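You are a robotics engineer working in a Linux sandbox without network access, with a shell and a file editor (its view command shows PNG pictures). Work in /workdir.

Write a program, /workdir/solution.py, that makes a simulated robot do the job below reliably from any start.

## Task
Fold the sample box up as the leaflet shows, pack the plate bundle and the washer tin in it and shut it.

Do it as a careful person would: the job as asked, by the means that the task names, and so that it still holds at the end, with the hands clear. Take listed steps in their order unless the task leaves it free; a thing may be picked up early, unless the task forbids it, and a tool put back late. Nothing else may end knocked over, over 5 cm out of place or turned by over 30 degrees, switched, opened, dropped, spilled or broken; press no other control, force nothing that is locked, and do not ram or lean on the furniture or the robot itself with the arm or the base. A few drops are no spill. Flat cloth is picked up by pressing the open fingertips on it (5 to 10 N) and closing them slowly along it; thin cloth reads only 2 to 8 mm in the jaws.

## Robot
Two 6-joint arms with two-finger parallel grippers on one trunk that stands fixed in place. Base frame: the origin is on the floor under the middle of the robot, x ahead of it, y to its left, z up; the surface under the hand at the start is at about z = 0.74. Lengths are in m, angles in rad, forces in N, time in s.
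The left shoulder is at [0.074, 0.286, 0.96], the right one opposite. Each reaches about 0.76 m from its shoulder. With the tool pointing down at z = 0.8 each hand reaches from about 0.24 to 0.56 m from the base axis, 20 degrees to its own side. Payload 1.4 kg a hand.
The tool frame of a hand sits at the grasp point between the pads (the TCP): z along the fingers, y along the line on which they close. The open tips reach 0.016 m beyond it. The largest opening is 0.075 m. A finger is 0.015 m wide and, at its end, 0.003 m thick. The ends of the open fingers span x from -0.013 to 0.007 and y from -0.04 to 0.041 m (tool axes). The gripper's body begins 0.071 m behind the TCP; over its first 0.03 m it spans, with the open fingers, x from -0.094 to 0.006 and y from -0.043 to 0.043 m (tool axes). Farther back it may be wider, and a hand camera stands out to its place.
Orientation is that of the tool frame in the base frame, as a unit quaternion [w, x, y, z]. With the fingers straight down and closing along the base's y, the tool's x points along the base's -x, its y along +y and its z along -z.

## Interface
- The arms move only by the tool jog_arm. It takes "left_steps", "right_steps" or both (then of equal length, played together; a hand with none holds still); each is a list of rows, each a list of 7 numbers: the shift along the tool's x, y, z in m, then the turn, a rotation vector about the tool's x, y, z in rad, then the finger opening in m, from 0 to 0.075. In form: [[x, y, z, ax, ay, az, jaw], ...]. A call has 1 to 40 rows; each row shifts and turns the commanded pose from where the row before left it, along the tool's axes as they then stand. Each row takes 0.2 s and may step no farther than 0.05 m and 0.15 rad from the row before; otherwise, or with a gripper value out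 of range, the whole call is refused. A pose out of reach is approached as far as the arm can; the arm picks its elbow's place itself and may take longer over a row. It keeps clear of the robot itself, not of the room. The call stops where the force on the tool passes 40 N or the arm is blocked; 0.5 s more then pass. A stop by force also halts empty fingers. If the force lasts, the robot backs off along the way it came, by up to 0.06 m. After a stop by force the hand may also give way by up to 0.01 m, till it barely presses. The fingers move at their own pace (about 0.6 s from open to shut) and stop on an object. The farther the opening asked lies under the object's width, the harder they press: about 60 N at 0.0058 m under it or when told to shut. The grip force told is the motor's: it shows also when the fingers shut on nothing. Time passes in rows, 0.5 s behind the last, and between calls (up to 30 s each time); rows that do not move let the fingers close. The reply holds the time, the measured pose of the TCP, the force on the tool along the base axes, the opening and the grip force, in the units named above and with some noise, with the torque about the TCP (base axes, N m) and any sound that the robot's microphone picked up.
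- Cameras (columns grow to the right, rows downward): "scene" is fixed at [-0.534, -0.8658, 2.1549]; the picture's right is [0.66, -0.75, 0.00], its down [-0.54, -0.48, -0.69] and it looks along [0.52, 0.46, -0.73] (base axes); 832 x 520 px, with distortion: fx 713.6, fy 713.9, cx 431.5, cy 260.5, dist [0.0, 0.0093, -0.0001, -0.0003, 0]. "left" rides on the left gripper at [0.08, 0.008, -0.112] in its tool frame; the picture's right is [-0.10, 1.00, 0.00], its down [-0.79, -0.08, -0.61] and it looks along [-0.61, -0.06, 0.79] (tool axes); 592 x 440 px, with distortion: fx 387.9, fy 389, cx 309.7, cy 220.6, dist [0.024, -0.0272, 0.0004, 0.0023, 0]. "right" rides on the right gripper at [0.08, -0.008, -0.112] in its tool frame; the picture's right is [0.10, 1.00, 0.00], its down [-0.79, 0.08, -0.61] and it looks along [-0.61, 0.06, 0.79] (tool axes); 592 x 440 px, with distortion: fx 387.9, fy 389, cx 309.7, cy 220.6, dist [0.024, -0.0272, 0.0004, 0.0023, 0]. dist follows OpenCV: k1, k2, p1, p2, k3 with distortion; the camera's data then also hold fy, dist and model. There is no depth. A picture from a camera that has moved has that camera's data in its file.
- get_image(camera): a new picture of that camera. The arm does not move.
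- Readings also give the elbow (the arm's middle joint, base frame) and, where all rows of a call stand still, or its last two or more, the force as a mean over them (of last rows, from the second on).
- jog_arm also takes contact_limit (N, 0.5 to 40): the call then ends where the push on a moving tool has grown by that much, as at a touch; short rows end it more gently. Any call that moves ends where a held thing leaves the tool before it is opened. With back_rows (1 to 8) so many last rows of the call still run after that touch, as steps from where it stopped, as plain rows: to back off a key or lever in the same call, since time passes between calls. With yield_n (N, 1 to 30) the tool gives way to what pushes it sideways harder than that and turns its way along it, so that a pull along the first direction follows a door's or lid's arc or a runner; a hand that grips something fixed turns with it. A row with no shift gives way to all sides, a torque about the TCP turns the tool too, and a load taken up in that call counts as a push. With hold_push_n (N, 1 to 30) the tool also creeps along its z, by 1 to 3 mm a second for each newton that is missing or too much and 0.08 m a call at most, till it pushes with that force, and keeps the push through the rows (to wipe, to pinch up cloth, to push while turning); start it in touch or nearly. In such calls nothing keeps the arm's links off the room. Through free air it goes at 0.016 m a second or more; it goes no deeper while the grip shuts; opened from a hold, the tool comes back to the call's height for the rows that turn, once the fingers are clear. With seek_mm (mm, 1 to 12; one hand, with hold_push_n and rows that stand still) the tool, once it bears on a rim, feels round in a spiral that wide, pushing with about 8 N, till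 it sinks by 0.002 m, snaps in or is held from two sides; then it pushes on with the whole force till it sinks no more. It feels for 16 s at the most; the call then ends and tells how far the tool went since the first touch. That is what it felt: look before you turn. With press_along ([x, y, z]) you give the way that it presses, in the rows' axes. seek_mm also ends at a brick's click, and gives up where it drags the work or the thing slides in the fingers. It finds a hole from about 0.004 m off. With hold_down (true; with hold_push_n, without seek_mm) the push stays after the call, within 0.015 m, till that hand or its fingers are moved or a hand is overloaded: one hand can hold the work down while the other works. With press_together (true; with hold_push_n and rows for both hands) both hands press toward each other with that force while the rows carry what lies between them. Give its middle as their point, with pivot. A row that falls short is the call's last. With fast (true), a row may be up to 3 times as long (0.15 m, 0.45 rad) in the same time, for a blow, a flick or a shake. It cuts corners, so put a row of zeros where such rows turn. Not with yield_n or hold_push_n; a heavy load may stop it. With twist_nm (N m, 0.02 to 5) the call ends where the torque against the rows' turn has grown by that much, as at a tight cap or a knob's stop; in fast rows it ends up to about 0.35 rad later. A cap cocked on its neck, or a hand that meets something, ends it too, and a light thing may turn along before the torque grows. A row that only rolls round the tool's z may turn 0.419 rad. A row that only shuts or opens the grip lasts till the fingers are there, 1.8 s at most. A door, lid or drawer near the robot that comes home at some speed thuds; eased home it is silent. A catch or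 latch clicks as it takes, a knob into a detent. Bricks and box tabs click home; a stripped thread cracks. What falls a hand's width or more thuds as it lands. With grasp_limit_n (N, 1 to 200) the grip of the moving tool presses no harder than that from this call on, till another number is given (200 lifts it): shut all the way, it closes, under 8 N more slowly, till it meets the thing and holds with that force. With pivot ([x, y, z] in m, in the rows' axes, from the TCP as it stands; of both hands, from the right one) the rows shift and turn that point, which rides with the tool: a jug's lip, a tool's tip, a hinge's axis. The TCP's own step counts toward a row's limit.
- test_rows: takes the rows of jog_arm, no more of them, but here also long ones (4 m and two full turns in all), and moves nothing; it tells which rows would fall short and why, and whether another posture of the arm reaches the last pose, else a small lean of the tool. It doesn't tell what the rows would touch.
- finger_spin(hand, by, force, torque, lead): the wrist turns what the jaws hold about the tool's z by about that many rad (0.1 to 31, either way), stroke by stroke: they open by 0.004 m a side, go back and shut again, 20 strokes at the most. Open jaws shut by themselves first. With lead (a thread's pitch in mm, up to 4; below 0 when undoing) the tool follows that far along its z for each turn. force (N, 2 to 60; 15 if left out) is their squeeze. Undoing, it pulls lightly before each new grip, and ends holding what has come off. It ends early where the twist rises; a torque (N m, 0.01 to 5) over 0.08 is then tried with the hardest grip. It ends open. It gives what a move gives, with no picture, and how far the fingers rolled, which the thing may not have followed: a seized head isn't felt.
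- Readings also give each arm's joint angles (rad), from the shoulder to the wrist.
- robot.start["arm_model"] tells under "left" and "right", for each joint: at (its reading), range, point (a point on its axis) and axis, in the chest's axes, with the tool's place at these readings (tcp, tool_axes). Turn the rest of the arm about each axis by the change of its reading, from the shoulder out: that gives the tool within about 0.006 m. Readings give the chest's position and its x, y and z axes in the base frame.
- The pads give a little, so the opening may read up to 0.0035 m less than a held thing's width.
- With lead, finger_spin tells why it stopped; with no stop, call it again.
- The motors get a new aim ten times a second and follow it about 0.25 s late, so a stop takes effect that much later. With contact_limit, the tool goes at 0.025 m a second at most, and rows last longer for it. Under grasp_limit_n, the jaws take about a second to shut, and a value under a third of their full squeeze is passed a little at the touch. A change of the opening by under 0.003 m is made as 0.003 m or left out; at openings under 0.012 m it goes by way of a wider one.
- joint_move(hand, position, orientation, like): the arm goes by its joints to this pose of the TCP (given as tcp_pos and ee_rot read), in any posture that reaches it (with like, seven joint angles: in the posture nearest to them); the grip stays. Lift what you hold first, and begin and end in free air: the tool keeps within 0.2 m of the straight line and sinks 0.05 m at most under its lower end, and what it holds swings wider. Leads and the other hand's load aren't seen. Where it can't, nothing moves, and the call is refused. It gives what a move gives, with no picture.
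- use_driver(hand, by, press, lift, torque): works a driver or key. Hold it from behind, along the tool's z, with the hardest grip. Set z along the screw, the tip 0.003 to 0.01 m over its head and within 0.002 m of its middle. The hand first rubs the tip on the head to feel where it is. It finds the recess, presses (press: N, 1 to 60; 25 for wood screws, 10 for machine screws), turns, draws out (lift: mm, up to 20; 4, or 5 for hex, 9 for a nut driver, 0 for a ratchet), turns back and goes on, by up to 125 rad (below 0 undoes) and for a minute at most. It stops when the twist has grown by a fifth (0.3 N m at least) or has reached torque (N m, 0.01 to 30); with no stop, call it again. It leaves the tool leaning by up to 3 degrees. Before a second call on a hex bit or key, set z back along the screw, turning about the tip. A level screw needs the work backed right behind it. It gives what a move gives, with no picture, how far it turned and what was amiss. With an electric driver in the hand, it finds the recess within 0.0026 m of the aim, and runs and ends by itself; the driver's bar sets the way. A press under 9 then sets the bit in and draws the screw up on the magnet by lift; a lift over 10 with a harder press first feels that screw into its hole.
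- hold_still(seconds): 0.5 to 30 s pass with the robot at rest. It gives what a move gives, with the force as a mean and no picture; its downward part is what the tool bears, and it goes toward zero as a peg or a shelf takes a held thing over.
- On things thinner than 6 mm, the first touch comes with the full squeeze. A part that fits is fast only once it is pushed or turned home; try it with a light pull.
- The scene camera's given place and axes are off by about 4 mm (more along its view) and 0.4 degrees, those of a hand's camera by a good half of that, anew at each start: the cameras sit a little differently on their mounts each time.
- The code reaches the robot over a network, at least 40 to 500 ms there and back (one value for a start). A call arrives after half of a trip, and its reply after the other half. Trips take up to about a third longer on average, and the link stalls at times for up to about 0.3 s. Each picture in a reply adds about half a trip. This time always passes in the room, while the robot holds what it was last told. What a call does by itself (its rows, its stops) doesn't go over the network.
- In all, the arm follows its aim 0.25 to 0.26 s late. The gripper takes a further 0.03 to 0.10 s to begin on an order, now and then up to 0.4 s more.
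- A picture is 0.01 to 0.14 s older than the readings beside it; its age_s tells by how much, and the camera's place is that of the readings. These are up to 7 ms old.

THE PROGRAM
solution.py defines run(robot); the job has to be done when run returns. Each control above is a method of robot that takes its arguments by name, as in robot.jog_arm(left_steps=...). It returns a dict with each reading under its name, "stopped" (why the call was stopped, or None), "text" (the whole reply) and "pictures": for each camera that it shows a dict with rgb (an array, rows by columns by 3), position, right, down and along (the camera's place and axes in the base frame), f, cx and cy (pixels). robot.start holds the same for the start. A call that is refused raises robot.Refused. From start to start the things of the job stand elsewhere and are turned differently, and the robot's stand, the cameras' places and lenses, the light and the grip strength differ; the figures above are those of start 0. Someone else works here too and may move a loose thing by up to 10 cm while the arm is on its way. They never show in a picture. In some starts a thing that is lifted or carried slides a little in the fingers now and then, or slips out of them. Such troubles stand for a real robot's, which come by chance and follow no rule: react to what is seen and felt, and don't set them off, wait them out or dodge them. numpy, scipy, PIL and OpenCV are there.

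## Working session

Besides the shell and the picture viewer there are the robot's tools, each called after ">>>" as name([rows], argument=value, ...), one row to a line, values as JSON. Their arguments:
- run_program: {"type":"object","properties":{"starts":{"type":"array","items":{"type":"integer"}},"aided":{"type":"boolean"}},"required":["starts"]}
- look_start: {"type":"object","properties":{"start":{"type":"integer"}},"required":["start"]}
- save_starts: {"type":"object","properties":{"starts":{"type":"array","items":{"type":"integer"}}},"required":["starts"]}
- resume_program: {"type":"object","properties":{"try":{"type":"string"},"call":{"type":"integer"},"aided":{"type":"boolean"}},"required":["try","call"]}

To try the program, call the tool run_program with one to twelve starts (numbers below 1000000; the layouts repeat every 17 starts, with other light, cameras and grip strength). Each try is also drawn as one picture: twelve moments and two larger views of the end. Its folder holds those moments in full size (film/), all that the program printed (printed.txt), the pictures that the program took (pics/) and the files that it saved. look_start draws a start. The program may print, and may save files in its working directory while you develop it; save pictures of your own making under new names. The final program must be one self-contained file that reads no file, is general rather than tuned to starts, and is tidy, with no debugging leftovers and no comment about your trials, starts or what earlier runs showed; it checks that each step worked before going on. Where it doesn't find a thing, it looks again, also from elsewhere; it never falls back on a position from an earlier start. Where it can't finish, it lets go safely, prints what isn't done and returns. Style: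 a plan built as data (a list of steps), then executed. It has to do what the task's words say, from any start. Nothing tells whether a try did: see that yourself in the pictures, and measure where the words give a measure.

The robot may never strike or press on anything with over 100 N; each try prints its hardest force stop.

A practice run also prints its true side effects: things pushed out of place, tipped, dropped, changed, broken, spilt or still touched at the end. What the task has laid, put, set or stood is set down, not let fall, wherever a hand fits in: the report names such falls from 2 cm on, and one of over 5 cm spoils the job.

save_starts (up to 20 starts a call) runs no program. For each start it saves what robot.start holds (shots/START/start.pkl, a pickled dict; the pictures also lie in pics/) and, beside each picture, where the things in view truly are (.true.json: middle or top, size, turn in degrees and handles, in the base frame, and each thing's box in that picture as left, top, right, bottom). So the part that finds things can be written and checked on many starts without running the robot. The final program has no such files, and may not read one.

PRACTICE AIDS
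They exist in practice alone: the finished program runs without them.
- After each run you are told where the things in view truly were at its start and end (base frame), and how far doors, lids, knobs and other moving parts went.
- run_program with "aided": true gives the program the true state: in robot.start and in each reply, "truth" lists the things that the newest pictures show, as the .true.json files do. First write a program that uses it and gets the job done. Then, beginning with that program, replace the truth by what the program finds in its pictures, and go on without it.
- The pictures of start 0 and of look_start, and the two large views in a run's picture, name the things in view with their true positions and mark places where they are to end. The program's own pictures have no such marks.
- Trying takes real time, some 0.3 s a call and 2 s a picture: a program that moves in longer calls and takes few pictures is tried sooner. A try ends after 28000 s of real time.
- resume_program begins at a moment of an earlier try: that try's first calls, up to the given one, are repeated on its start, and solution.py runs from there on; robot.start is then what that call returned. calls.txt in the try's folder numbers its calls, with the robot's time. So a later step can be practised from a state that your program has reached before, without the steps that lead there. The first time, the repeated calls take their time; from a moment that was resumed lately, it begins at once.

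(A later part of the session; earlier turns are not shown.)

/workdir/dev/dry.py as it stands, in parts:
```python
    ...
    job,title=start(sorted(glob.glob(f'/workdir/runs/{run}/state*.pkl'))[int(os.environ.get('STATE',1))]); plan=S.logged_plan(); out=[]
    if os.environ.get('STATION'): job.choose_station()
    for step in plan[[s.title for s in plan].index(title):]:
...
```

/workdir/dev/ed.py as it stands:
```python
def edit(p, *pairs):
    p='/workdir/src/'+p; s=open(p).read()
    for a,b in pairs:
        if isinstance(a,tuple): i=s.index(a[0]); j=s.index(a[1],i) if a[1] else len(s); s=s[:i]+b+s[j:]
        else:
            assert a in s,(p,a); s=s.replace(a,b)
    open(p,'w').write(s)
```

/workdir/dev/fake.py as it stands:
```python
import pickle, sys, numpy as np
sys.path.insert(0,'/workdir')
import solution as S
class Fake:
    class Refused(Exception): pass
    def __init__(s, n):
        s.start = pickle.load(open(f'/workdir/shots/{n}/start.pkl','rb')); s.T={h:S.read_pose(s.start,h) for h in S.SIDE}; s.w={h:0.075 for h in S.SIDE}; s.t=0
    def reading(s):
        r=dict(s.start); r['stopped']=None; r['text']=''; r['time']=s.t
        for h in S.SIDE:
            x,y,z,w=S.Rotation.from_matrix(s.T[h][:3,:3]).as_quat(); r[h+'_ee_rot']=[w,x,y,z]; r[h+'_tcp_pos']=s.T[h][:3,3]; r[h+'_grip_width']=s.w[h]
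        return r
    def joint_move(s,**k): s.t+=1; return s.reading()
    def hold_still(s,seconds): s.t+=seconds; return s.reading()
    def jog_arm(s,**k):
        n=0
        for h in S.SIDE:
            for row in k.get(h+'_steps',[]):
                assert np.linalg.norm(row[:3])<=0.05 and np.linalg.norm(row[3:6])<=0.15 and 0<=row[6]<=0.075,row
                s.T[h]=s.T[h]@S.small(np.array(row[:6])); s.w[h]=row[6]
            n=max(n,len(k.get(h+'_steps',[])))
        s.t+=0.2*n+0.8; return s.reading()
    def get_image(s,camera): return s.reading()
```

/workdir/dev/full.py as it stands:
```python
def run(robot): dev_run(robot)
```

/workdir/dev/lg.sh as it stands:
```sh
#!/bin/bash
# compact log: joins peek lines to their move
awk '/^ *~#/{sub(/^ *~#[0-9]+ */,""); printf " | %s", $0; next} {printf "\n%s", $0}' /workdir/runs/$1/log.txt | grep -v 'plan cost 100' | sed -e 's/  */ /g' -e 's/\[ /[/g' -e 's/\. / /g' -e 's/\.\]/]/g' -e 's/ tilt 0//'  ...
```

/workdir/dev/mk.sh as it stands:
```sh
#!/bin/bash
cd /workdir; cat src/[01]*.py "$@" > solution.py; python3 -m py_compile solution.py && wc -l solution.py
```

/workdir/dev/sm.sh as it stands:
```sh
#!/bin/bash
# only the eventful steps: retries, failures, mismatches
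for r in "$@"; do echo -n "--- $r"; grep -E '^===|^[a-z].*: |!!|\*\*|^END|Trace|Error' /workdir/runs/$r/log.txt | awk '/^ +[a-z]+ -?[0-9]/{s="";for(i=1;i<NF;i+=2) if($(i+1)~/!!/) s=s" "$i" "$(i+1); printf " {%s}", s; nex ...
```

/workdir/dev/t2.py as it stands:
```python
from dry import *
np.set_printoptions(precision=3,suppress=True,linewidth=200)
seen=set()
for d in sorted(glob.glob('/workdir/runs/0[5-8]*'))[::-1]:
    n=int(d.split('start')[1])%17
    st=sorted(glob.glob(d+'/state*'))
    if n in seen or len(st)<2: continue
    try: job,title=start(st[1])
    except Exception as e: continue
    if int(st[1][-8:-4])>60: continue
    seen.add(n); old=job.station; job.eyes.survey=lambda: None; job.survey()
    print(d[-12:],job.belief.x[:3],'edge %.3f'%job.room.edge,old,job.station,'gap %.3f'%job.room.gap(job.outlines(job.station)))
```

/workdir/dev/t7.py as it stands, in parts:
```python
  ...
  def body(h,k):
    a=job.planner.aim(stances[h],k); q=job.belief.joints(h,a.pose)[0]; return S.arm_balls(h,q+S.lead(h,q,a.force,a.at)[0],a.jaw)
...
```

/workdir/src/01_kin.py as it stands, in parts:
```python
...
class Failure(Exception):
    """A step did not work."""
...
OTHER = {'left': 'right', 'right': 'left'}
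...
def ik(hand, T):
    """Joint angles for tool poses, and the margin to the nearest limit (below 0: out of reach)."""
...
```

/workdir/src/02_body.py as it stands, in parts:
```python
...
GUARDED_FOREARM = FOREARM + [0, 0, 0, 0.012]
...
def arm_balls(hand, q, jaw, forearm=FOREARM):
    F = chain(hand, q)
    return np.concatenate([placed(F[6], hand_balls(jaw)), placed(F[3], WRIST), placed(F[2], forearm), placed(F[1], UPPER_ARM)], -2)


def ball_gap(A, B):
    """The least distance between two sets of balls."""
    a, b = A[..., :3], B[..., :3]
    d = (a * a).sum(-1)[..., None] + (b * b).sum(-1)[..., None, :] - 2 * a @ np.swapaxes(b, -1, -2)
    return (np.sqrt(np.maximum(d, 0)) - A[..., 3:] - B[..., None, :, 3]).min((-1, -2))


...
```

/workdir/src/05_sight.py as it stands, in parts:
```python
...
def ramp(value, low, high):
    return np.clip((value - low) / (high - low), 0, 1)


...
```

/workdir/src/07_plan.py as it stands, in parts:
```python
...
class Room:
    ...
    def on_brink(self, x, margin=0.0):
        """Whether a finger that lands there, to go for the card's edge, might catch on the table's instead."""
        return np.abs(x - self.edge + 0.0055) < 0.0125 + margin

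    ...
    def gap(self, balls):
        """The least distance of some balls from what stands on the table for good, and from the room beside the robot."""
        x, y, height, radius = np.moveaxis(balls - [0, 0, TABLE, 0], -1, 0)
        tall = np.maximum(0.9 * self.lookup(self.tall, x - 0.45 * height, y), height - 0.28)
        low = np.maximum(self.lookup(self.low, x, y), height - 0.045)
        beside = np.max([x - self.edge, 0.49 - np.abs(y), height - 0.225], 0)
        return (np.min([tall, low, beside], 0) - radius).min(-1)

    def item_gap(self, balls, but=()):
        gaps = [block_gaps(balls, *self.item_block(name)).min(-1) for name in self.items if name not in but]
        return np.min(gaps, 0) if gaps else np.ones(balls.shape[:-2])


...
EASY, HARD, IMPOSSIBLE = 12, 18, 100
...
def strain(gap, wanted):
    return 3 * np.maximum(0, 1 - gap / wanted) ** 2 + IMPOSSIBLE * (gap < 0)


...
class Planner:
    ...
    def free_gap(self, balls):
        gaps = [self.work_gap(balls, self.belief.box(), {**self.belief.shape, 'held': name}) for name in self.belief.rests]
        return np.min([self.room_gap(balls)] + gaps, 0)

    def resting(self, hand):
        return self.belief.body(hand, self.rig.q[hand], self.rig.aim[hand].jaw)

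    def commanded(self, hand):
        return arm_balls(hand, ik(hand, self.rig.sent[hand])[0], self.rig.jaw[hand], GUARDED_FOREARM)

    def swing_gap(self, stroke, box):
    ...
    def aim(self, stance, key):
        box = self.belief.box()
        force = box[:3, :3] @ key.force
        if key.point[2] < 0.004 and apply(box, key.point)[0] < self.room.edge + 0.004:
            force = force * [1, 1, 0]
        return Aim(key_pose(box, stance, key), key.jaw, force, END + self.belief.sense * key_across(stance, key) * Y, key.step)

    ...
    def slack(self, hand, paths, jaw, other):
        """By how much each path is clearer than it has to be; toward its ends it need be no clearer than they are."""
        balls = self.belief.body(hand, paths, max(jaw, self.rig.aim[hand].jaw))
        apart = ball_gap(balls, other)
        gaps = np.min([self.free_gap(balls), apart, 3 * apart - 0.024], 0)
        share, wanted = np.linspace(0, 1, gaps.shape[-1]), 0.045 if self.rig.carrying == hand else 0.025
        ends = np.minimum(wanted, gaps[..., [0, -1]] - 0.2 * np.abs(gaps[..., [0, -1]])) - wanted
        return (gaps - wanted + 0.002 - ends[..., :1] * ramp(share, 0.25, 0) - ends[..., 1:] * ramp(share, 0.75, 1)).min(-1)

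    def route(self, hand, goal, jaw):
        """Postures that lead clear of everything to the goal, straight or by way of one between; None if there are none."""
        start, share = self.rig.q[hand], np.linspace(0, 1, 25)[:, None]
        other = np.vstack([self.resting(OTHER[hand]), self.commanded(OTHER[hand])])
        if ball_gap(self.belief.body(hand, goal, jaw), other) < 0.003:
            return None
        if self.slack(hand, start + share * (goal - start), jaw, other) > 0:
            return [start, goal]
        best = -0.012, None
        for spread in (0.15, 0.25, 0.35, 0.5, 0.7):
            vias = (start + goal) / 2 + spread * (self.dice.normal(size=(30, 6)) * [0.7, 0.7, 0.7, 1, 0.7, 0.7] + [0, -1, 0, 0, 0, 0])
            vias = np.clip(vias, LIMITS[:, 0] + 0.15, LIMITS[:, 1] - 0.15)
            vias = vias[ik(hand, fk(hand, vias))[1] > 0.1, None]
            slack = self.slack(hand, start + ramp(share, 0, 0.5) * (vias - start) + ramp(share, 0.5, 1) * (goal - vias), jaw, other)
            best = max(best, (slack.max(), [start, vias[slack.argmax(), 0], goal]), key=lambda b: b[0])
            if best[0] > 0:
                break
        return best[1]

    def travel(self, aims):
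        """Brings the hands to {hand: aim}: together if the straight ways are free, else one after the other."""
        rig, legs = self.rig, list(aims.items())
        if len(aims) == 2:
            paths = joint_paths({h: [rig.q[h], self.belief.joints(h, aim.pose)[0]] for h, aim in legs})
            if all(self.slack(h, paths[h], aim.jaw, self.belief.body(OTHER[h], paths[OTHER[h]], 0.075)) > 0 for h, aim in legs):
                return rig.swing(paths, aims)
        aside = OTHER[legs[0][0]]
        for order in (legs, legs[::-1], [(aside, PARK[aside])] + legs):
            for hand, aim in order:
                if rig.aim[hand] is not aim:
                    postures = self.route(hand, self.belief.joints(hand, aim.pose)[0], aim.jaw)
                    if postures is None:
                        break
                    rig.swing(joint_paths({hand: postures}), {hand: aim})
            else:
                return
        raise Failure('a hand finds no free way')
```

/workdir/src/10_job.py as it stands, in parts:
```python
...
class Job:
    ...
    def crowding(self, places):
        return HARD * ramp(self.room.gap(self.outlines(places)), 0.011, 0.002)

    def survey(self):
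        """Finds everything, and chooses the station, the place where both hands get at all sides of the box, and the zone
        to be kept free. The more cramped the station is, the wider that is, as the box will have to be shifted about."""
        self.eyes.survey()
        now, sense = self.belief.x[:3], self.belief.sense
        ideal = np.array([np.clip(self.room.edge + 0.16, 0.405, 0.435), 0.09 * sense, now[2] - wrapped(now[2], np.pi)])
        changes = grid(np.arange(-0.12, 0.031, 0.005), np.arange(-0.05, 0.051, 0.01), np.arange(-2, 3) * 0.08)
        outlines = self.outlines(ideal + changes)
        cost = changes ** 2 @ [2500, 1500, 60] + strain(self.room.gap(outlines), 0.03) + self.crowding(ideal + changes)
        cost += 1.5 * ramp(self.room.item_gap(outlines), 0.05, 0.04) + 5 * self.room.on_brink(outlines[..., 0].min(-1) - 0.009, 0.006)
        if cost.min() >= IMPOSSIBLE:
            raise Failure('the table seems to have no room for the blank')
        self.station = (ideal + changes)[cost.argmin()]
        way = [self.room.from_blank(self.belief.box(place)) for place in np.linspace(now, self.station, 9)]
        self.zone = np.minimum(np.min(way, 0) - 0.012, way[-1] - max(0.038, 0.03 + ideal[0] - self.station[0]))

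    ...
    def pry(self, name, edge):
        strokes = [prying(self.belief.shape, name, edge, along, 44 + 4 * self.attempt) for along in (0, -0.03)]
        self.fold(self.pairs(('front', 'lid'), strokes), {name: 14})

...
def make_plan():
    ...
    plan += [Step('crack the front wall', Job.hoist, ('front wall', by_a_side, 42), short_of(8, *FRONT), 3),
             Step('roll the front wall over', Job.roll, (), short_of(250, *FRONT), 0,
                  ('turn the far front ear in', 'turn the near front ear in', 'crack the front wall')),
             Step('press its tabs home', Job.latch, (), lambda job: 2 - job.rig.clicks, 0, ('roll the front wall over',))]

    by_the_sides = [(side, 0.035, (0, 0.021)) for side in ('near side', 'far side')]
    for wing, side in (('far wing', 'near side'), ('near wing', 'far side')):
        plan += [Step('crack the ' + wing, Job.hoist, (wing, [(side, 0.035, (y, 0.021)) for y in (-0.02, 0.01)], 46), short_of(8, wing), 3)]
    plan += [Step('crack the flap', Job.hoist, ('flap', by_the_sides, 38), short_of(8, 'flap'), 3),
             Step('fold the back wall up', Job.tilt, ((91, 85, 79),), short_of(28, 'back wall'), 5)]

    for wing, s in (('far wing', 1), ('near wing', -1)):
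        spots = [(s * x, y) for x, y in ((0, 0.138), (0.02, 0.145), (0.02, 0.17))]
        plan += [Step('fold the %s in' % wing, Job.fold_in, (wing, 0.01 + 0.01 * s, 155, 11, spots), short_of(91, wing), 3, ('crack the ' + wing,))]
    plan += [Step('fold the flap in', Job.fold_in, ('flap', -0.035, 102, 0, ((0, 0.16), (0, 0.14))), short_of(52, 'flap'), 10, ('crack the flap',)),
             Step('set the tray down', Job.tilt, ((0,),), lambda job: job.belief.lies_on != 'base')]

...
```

```bash
cd /workdir/dev; sed -i 's/job.choose_station()/job.eyes.survey=lambda: None; job.survey()/' dry.py; (STATION=1 python3 dry.py 098_start11 098_start10 > /tmp/a.txt &  STATION=1 python3 dry.py 098_start15 > /tmp/b.txt; wait); cat /tmp/a.txt /tmp/b.txt
```

```text
098_start11 [430.  90. 180.] mpba[0.0/0] cfs[0.6/3] sfsu[7.9/2] cns[0.4/0] snsu[0.3/0] tfbei[2.1/9] tnbei[1.7/0] tffei[1.2/2] tnfei[1.0/5] cfw[0.5/6] rfwo[3.1/0 1.3/0] cfw[3.4/7] cnw[0.1/0] cf[1.5/0] fbwu[2.2/4] ffwi[3.9/2] fnwi[1.7/0] ffi[0.5/1] ppb[0.0/1 0.0/1] pwt[0.2/0 0.2/0] sl[0.2/0] sim 762 calls 211 cpu 41
098_start10 [435.  90. 180.] mwta[0.0/0] sbir[0.0/0 0.0/0] cfs[0.6/3] sfsu[100.0/None 100.0/None ..5.. 0.0/0 4.7/2] cns[0.3/3] snsu[18.0/2 0.3/0 0.0/0 0.3/0] tfbei[2.1/9] tnbei[1.4/0] tffei[1.1/2] tnfei[1.0/5] cfw[0.7/6] rfwo[4.1/0 2.2/0] cfw[4.4/7] cnw[0.1/0] cf[2.1/0] fbwu[2.4/4] ffwi[4.5/2] fnwi[1.7/0] ffi[0.5/1] ppb[0.1/1 0.1/1] pwt[0.2/0 0.2/0] sl[0.2/0] sim 818 calls 222 cpu 93
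098_start15 [ 330.  -110.     4.6] mpba[0.0/48] mwta[0.0/120] sbir[0.0/0 0.0/0 0.0/0] cfs[100.0/None 100.0/None ..25.. 0.0/0 7.4/0] sfsu[1.1/2] cns[0.3/14] snsu[4.2/2] tfbei[1.2/0] tnbei[9.4/10] tffei[0.4/0] tnfei[0.7/3] cfw[100.0/None 100.0/None ..27.. 0.0/0 4.7/3] rfwo[1.5/0 100.0/None] cfw[100.0/None 1.1/4 0.8/0 1.1/4] cnw[100.0/None 100.0/None ..6.. 0.0/0 3.6/5] cf[0.7/0] fbwu[0.2/4] ffwi[2.7/2] fnwi[100.0/None 100.0/None ..27.. 0.0/0 3.0/0] ffi[100.0/None 0.2/0 ..5.. 0.0/0 0.2/0] ppb[0.0/9 0.0/9] pwt[0.0/15 0.0/15] sl[100.0/None 100.0/None ..10.. 0.0/0 0.9/0] sim 1012 calls 262 cpu 153
```

```bash
cd /workdir/dev; sed -i 's/np.clip(self.room.edge + 0.16, 0.405, 0.435)/np.clip(self.room.edge + 0.125, 0.405, 0.43)/' ../src/10_job.py; ./mk.sh dev/wrap.py dev/full.py; (STATION=1 python3 dry.py 098_start11 098_start4 > /tmp/a.txt &  STATION=1 python3 dry.py 098_start10 080_start12 > /tmp/b.txt; wait); cat /tmp/a.txt /tmp/b.txt
```

```text
2395 solution.py
098_start11 [390.  90. 180.] mpba[0.0/0] sbir[0.0/0] cfs[0.5/2] sfsu[1.4/2] cns[0.8/3] snsu[0.2/1] tfbei[1.2/9] tnbei[2.8/10] tffei[0.6/2] tnfei[1.2/5] cfw[0.5/6] rfwo[1.2/0 0.9/0] cfw[1.1/4] cnw[0.0/0] cf[0.8/0] fbwu[1.2/5] ffwi[1.2/0] fnwi[20.0/0 20.0/0 ..5.. 0.0/0 3.5/0] ffi[0.1/0] ppb[0.0/1 0.0/1] pwt[0.1/0 0.1/0] sl[0.1/0] sim 776 calls 216 cpu 53
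098_start4 [390.   90.  175.4] mpba[0.0/0] mwta[0.0/0] sbir[0.0/0 0.0/0] cfs[0.6/2] sfsu[1.9/2] cns[0.3/17] snsu[18.1/2 18.1/2 ..5.. 0.0/0 0.5/2] tfbei[0.8/9] tnbei[3.8/11] tffei[0.5/2] tnfei[1.2/5] cfw[1.3/6] rfwo[1.4/0 0.9/0] cfw[1.7/4] cnw[100.0/None 0.0/0 0.0/0 0.0/0] cf[0.7/0] fbwu[0.1/5] ffwi[1.0/0] fnwi[6.6/1] ffi[0.1/0] ppb[0.0/0 0.0/0] pwt[0.1/0 0.1/0] sl[0.3/0] sim 862 calls 237 cpu 107
098_start10 [400.  100.  170.8] sbir[0.0/0 0.0/0] cfs[0.4/2] sfsu[7.8/0] cns[0.4/14] snsu[18.0/2 18.0/2 ..5.. 0.0/0 0.1/1] tfbei[1.2/9] tnbei[5.4/2] tffei[0.9/2] tnfei[0.9/3] cfw[1.5/8] rfwo[1.9/0 0.3/0] cfw[4.8/6] cnw[100.0/None 100.0/None ..6.. 0.0/0 0.1/0] cf[0.7/0] fbwu[0.1/4] ffwi[0.6/2] fnwi[3.6/0] ffi[0.1/0] ppb[0.0/1 0.0/1] pwt[0.2/0 0.2/0] sl[1.9/0] sim 829 calls 221 cpu 60
080_start12 [420. 110. 180.] sbir[0.0/0] cfs[0.3/2] sfsu[3.8/2] cns[0.6/3] snsu[0.0/2] tfbei[2.1/9] tnbei[1.9/0] tffei[1.0/2] tnfei[1.0/3] cfw[1.1/8] rfwo[100.0/None 100.0/None ..10.. 5.9/0 1.7/0] cfw[3.3/7] cnw[0.1/0] cf[2.9/0] fbwu[3.6/4] ffwi[3.1/0] fnwi[3.7/0] ffi[0.8/1] ppb[0.0/1 0.0/1] pwt[0.1/0 0.1/0] sl[0.1/0] sim 763 calls 206 cpu 108
```

```bash
cd /workdir/dev; sed -i 's/self.room.on_brink(outlines\[..., 0\].min(-1) - 0.009, 0.006)/self.room.on_brink((ideal + changes)[:, 0] - 0.151, 0.006)/' ../src/10_job.py; python3 - <<'E'
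from ed import edit
edit('10_job.py', (("        outlines = self.outlines(ideal + changes)\n", "        way = [self.room.from_blank"), """        places = ideal + changes
        outlines = self.outlines(places)
        cost = changes ** 2 @ [2500, 1500, 60] + strain(self.room.gap(outlines), 0.03) + self.crowding(places)
        cost += 1.5 * ramp(self.room.item_gap(outlines), 0.05, 0.04) + 5 * self.room.on_brink(places[:, 0] - 0.151, 0.006)
        if cost.min() >= IMPOSSIBLE:
            raise Failure('the table seems to have no room for the blank')
        self.station = places[cost.argmin()]
"""))
E
./mk.sh dev/wrap.py dev/full.py; python3 t2.py | cut -c1-13,35-200
```

```text
2396 solution.py
s/089_start2 dge 0.265 [0.405 0.09  3.142] [0.39  0.09  3.142] gap 0.104
/089_start16 dge 0.225 [0.405 0.09  3.142] [0.405 0.09  3.142] gap 0.038
/089_start15 ] edge 0.144 [ 0.33 -0.11  0.08] [ 0.33 -0.11  0.08] gap 0.013
s/089_start0 dge 0.185 [0.405 0.12  3.142] [0.405 0.12  3.142] gap 0.030
s/088_start6 dge 0.150 [0.405 0.09  3.142] [0.405 0.09  3.142] gap 0.055
s/088_start3 ] edge 0.215 [ 0.405 -0.09  -0.   ] [ 0.405 -0.09  -0.   ] gap 0.076
/088_start14 dge 0.270 [0.405 0.09  3.142] [0.395 0.09  3.142] gap 0.100
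s/086_start9 dge 0.320 [0.43  0.09  3.142] [0.43  0.09  3.142] gap 0.151
/083_start13 dge 0.315 [0.43  0.09  3.142] [0.43  0.09  3.142] gap 0.115
s/083_start1 dge 0.170 [0.4   0.09  3.142] [0.4   0.09  3.142] gap 0.028
s/080_start7 dge 0.140 [0.4   0.09  3.142] [0.4   0.09  3.142] gap 0.028
/080_start12 dge 0.255 [0.405 0.1   3.142] [0.42  0.11  3.142] gap 0.038
s/074_start8 dge 0.215 [0.4   0.1   3.142] [0.4   0.1   3.142] gap 0.053
s/074_start5 dge 0.265 [0.405 0.09  3.142] [0.39  0.09  3.142] gap 0.151
s/074_start4 dge 0.260 [0.405 0.09  3.142] [0.385 0.09  3.142] gap 0.079
/074_start11 dge 0.265 [0.405 0.09  3.142] [0.39  0.09  3.142] gap 0.070
/074_start10 dge 0.270 [0.405 0.09  3.142] [0.395 0.09  3.142] gap 0.123
```

```bash
cd /workdir; dev/sm.sh 098_start{2,5,8,10,11,20} | cut -c1-220; for r in 2 5 8 10 11 20; do grep -A14 'fold the .* wing in attempt' runs/098_start$r/log.txt >/dev/null; grep -E '^===|^ +[a-z]+ -?[0-9]' runs/098_start$r/log.txt | grep -A1 -E 'fold the (flap)' | tail -1 | cut -c1-150; done
```

```text
--- 098_start2
#194 524s crack front wall attempt 1
#257 724s crack flap attempt 1
#298 872s fold near wing in | ** #305 right hand out of reach, approached as far as the arm can: row 33 (row 33: the arm | an arm was stopped: out of reach
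#320 935s fold near wing in attempt 1 | ** #328 right hand out of reach, approached as far as the arm can: row 9 (row 9: the arm w | an arm was stopped: out of reach
#399 1166s shut lid { nw 92(102!!)} | END None 1200s
--- 098_start5
#233 639s crack flap attempt 1
#254 724s fold far wing in { fw 126(103!!)}
#288 858s fold near wing in attempt 1
#306 932s fold flap in { fw 129(103!!)}
#323 988s set tray down { fw 130(103!!)}
#330 1016s pack plate bundle { fw 130(103!!)}
#349 1060s pack washer tin { fw 131(103!!)}
#368 1110s shut lid { nw 92(102!!) fw 92(102!!)} | END None 1147s
--- 098_start8
#68 163s crack far side attempt 1
#139 402s turn near back ear in attempt 1
#249 746s crack flap attempt 1
#313 1011s set tray down | ** #317 right hand out of reach, approached as far as the arm can: row 16 (row 16: the arm | an arm was stopped: out of reach
#325 1044s pack plate bundle | the fingers missed the plate bundle
#341 1078s pack plate bundle attempt 1
#379 1185s shut lid { nw 92(99!!) fw 92(102!!)} | END None 1225s
--- 098_start10
#243 693s crack flap attempt 1
#350 1081s shut lid { nw 92(102!!) fw 92(102!!)} | END None 1116s
--- 098_start11
#309 1014s shut lid { nw 92(102!!)} | END None 1051s
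--- 098_start20
#107 264s crack far side attempt 1
#355 1129s shut lid { nw 92(102!!) fw 92(102!!)} | END None 1180s
      bw 31(31) flap 67(68) nw 103(103) nbe 89(89) fw 103(103~) fbe 85(85)
      bw 32(32) flap 69(70) nw 103(103) nbe 88(87) fw 129(103!!) fbe 84(84~)
      bw 30(30) flap 64(66) nw 100(100) nbe 88(88) fw 104(103~) fbe 86(86~)
      bw 32(32) flap 66(8~) nw 103(103) nbe 87(87) fw 104(103~) fbe 84(85)
      bw 29(29) flap 68(70) nw 103(103) nbe 90(88) fw 103(103) fbe 86(86~)
      bw 32(32) flap 65(8~) nw 102(102) nbe 89(89) fw 104(103~) fbe 85(86)
```

```bash
cd /workdir; W=200 dev/lg.sh 098_start2 | grep -v '^ fit' | sed -n '/fold the near wing in attempt 0/,/fold the flap/p' | head -40; W=200 dev/lg.sh 098_start8 | grep -v '^ fit' | sed -n '/set the tray down/,/pack the plate/p' | head;  W=200 dev/lg.sh 098_start5 | grep -v '^ fit' | sed -n '/fold the near wing in attempt 0/,/attempt 1/p'
```

```text
=== #298 872s fold the near wing in attempt 0
 plan cost 2.6 option 1 of 3 {'r': ([-0.06, -0.64, -0.76], [0.08, 0.76, -0.64]), 'l': ([-0.2, 0.0, -0.98], [0.98, -0.01, -0.2])} at [414.2 98.8] 3.6s
 #301 l aim [-20 145 3.4] miss [-2.7 1.7 -0.1] F [-1.2 0.1 20.4] w35.0
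 #304 r aim [139.6 213 1.3] miss [2.2 -3 2.8] F [1 3.1 10.4] w44.7
 ** #305 right hand out of reach, approached as far as the arm can: row 33 (row 33: the arm would meet the other arm; short by 0.
fold the near wing in: an arm was stopped: out of reach
 #310 l aim [-21.3 146.5 33.9] miss [0.1 -1.3 -0.8] F [-0.2 -0 -1.2] w35.0
 #311 l aim [-17.1 146.5 63.6] miss [-0 -1.6 -0.1] F [0.4 -0.9 -0.6] w35.0
 #312 l aim [-12.8 146.5 93.3] miss [0.2 -0.6 -1.2] F [2.8 -2.1 -1.1] w35.0
 #313 r aim [72.7 228.4 66.5] miss [2.9 0 -1.4] F [1.1 -0.3 -0.5] w20.5
 #314 r aim [77.8 241.9 92.8] miss [-0.3 -1 0.7] F [-1.4 -1.2 -0.9] w20.5
 #315 r aim [82.9 255.4 119.1] miss [0.1 -1 1.2] F [-2.4 -0.2 -0.2] w20.5
 #316 r aim [88.1 268.9 145.4] miss [0.7 -0.2 0.6] F [0 -0.5 -0.7] w20.5
 #320 935s cpu107 base [419 99 187.6] err [-9.8 -1.9 0 ]
 bw 33(32) lid -3(-2) flap 9(8) nw 42(42) nbe 89(89) fw 103(103) fbe 86(85)
=== #320 935s fold the near wing in attempt 1
 plan cost 4.4 option 1 of 3 {'r': ([-0.06, -0.64, -0.76], [0.08, 0.76, -0.64]), 'l': ([-0.2, 0.0, -0.98], [0.98, -0.01, -0.2])} at [419 99] 3.3s
 #323 l aim [-20 145 3.4] miss [1.4 0.7 -0.3] F [-0.1 -0.6 19.1] w35.0
 #326 r aim [57.4 213 14.4] miss [-4.2 1.5 -5.8] F [2.2 0.1 7.6] w20.5
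 ** #328 right hand out of reach, approached as far as the arm can: row 9 (row 9: the arm would meet the other arm; short by 0.01
fold the near wing in: an arm was stopped: out of reach
 #333 l aim [-17.3 144.5 33.2] miss [-1.3 0.6 -0.3] F [-2.2 2.5 -1 ] w35.0
 #334 l aim [-13.3 144.5 63 ] miss [-0.3 -0.9 -1.5] F [-0 -1 -0.9] w35.0
 #335 l aim [-9.3 144.4 92.7] miss [-1.6 -0.8 0.3] F [-1.2 1.6 -0.3] w35.0
 #336 r aim [55.8 228.5 82.2] miss [0.7 0.9 0.2] F [0.2 0.2 -0.3] w20.5
 #337 r aim [57.1 242.1 108.9] miss [1 0.3 0.2] F [-0 -0.2 -0.2] w20.5
 #338 r aim [58.4 255.6 135.6] miss [-0.1 0.2 0.1] F [-0.2 0.3 -0.7] w20.5
 #339 r aim [59.7 269.2 162.3] miss [-0.4 0.6 -0.3] F [0.8 -0.8 -0.7] w20.5
 #342 1000s cpu118 back wall [418.4 98.3 188 ] err [-10.5 -0.5 0.1] tilt 31
 bw 31(31) flap 9(8) nw 104(103) nbe 89(89) fw 103(103) fbe 85(85~)
=== #342 1000s fold the flap in attempt 0
=== #313 1011s set the tray down attempt 0
 plan cost 0.0 option 0 of 12 {'l': ([0.0, 0.21, -0.98], [0.0, -0.98, -0.21])} at [401.9 63.6] 0.1s
 #316 l aim [86.2 50 97.7] miss [-1.2 -1 -0.3] F [-0.5 0 -0.5] w39.9
 ** #317 right hand out of reach, approached as far as the arm can: row 16 (row 16: the arm would meet the other arm; short by 0.
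 #319 1033s cpu99 base [401.6 63.5 180.7] err [-6.8 14.1 -0.7] tilt 30
 bw 30(30~) flap 64(66~) nw 100(100~) nbe 88(88~) fw 103(103~) fbe 86(86~)
set the tray down: an arm was stopped: out of reach
 #325 1044s cpu103 base [398.7 66 180.3] err [-6.1 -7.2 -0.8]
 bw 29(30) flap 65(66) nw 100(99) nbe 88(88) fw 104(103) fbe 86(86)
=== #325 1044s pack the plate bundle attempt 0
=== #270 788s fold the near wing in attempt 0
 plan cost 1.8 option 1 of 3 {'r': ([-0.06, -0.64, -0.76], [0.08, 0.76, -0.64]), 'l': ([-0.28, 0.08, -0.96], [0.92, -0.26, -0.3])} at [405.6 88.3] 3.1s
 #273 l aim [-20 145 3.6] miss [-2.9 -0.7 0.4] F [-0.9 1.1 17.4] w35.1
 #276 r aim [140 213 1.3] miss [3.4 -1.9 0.1] F [-0.4 -0.6 0.1] w45.0
 #278 r aim [58.1 213 15.8] miss [53 0.3 -6 ] F [9.2 -0.5 11.8] w18.9
 #280 r aim [65.8 213 84.8] miss [-0.3 -2.1 2.3] F [0.8 0.1 -0.8] w19.5
 #282 l aim [-20 130.2 92.4] miss [-2.1 -3.6 -1.1] F [1.8 -2.1 -1.2] w35.1
 #288 858s cpu85 back wall [406.7 90.6 180.7] err [-8.6 3.3 0.6] tilt 32
 bw 32(32) flap 9(8~) nw 9(8) nbe 88(87) fw 127(103~) fbe 84(84)
=== #288 858s fold the near wing in attempt 1
```

```bash
cd /workdir; for r in 8 20; do W=200 dev/lg.sh 098_start$r | grep -v '^ fit' | sed -n '/crack the far side attempt 0/,/stand the far/p'; done; grep -h 'out of reach' runs/098_start{2,8}/calls.txt | head
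```

```text
=== #53 115s crack the far side attempt 0
 plan cost 0.3 option 2 of 4 {'r': ([0.0, -0.64, -0.76], [0.0, 0.76, -0.64]), 'l': ([0.06, 0.19, -0.98], [0.27, 0.94, 0.2])} at [401.6 99.9] 1.0s
 #58 l aim [-107.5 0 4.6] miss [2 0.8 0.3] F [1.3 0.8 21.8] w30.0
 #59 r aim [150.8 0 1.3] miss [0.1 -0.5 3.4] F [2 3.1 7.1] w44.8
 #60 r aim [141.8 0 4.6] miss [-1.6 4.9 -0.7] F [4.8 -0.6 -0.1] w45.6
 #62 r aim [78.8 0 163.6] miss [-13.7 5.3 -6.4] F [2.4 1.4 -0.4] w44.8
 #64 r aim [148.5 0 119.3] miss [-2.1 2.5 0.5] F [0.9 -0.3 -1 ] w44.8
 #65 l aim [-107.5 0 74.6] miss [0.8 0.4 1.6] F [1 -0.5 -0.3] w30.0
 #68 163s cpu16 base [402 99.9 178.2] err [-3.8 -7 -0.9]
 fs 8(9)
=== #68 163s crack the far side attempt 1
 plan cost 0.5 option 2 of 4 {'r': ([0.0, -0.56, -0.83], [0.0, 0.83, -0.56]), 'l': ([0.08, 0.28, -0.96], [0.27, 0.92, 0.3])} at [402 99.9] 1.0s
 #72 l aim [-107.5 0 5.4] miss [0.8 1.6 0.7] F [1 0.5 20.7] w30.0
 #73 r aim [150.8 -0 1.1] miss [-0.1 1.5 3.1] F [1.7 2.8 6.1] w44.8
 #74 r aim [141.8 -0 4.2] miss [-3.5 6.8 -1.2] F [7.6 1.8 2.6] w45.6
 #76 r aim [67.4 0 174.3] miss [-6.7 3.9 -6.5] F [7.5 2.3 0.9] w45.2
 #78 r aim [146.8 -0 124.6] miss [0.4 0.6 2.6] F [0.5 0.1 -0.7] w44.8
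 #79 l aim [-107.5 0 75.4] miss [0.8 0.2 0.8] F [2.5 -0.9 0.3] w30.0
 #82 209s cpu18 base [402.3 100.5 177.9] err [-4.5 -7.1 -0.8]
 fs 17(19)
=== #82 209s stand the far side up attempt 0
=== #92 216s crack the far side attempt 0
 plan cost 0.4 option 3 of 4 {'l': ([0.0, -0.64, -0.76], [0.0, 0.76, -0.64]), 'r': ([0.06, 0.19, -0.98], [0.27, 0.94, 0.2])} at [409.6 -90.3] 1.4s
 #97 r aim [-107.5 -30 4.6] miss [1.8 2.4 -1.8] F [-0.4 1.7 18.7] w30.0
 #98 l aim [150.8 -30 1.3] miss [0.7 -1.5 2.5] F [0.7 2.1 7.1] w45.1
 #99 l aim [141.8 -30 3.8] miss [-1.9 4.1 -1.1] F [7.5 0.6 0.6] w45.5
 #101 l aim [78.8 -30 162.7] miss [-9.1 3.4 -5 ] F [3.6 2.6 -0.5] w45.1
 #103 l aim [148.5 -30 118.4] miss [-4.9 1.6 0.6] F [-0.8 0.3 -0.7] w45.1
 #104 r aim [-107.5 -30 74.6] miss [0.3 0.6 1.2] F [0.1 -0.2 0.1] w30.0
 #107 264s cpu26 base [410.2 -91.4 2.1] err [-8.5 -3.7 -0.8]
 fs 7(9)
=== #107 264s crack the far side attempt 1
 plan cost 0.8 option 2 of 4 {'l': ([0.0, -0.64, -0.76], [0.0, 0.76, -0.64]), 'r': ([0.06, 0.19, -0.98], [0.27, 0.94, 0.2])} at [410.2 -91.4] 1.2s
 #111 r aim [-107.5 -0 4.6] miss [-1.5 -1.4 -1.5] F [-1.5 0.6 19.8] w30.0
 #112 l aim [150.8 -0 1.3] miss [0.4 -1.6 1.7] F [-0.2 0.7 6.2] w44.8
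 #113 l aim [141.8 -0 3 ] miss [-1.7 4.4 -1.4] F [5.7 1.7 5.7] w45.5
 #115 l aim [67.4 -0 173.1] miss [-4.7 1.4 -5.4] F [5.5 -0.1 0.8] w45.5
 #117 l aim [146.8 -0 123.4] miss [-0.4 -2.4 1.6] F [0.8 0.4 -0.5] w45.1
 #118 r aim [-107.5 -0 74.6] miss [-0.7 1 1.2] F [-2.7 0.3 -0.3] w30.0
 #121 311s cpu29 base [410.3 -92.6 2.7] err [-8.6 -3.9 -1 ]
 bw 0(2) fs 16(19)
=== #121 311s stand the far side up attempt 0
```

```bash
cd /workdir/dev; cat > /tmp/e.py <<'E'
from ed import edit
edit('10_job.py', ("44 + 4 * self.attempt", "46 + 3 * self.attempt"), ("('flap', by_the_sides, 38)", "('flap', by_the_sides, 41)"))
edit('07_plan.py', ("""    def commanded(self, hand):
        return arm_balls(hand, ik(hand, self.rig.sent[hand])[0], self.rig.jaw[hand], GUARDED_FOREARM)
""", """    def shapes(self, hand, q, jaw, commanded=None):
        \"\"\"An arm's true shape, and the one that the robot keeps the other arm out of.\"\"\"
        return self.belief.body(hand, q, jaw), arm_balls(hand, q if commanded is None else commanded, jaw, GUARDED_FOREARM)
"""),
("""        balls = self.belief.body(hand, paths, max(jaw, self.rig.aim[hand].jaw))
        apart = ball_gap(balls, other)
        gaps = np.min([self.free_gap(balls), apart, 3 * apart - 0.024], 0)
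""", """        shapes = self.shapes(hand, paths, max(jaw, self.rig.aim[hand].jaw))
        apart = np.minimum(*map(ball_gap, shapes, other))
        gaps = np.min([self.free_gap(shapes[0]), apart, 3 * apart - 0.024], 0)
"""),
("""        start, share = self.rig.q[hand], np.linspace(0, 1, 25)[:, None]
        other = np.vstack([self.resting(OTHER[hand]), self.commanded(OTHER[hand])])
        if ball_gap(self.belief.body(hand, goal, jaw), other) < 0.003:
""", """        rig, start, share = self.rig, self.rig.q[hand], np.linspace(0, 1, 25)[:, None]
        other = self.shapes(OTHER[hand], rig.q[OTHER[hand]], rig.jaw[OTHER[hand]], ik(OTHER[hand], rig.sent[OTHER[hand]])[0])
        if min(map(ball_gap, self.shapes(hand, goal, jaw), other)) < 0.003:
"""),
("self.belief.body(OTHER[h], paths[OTHER[h]], 0.075)", "self.shapes(OTHER[h], paths[OTHER[h]], 0.075)"))
E
PYTHONPATH=. python3 /tmp/e.py; ./mk.sh dev/wrap.py dev/full.py; STATION=1 python3 dry.py 098_start2
```

```text
2397 solution.py
098_start2 [390.  90. 180.] mpba[0.0/0] mwta[0.0/0] sbir[0.3/0 0.0/0 0.0/0] cfs[0.6/3] sfsu[1.5/2] cns[1.0/3] snsu[0.6/2] tfbei[1.3/9] tnbei[3.0/10] tffei[0.5/2] tnfei[1.2/5] cfw[0.5/6] rfwo[1.2/0 0.9/0] cfw[1.0/4] cnw[0.0/0] cf[1.4/2] fbwu[1.1/5] ffwi[1.6/0] fnwi[22.4/1 22.4/1 ..5.. 0.0/0 4.5/1] ffi[0.2/0] ppb[0.0/1 0.0/1] pwt[0.1/0 0.1/0] sl[0.2/0] sim 836 calls 232 cpu 62
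```

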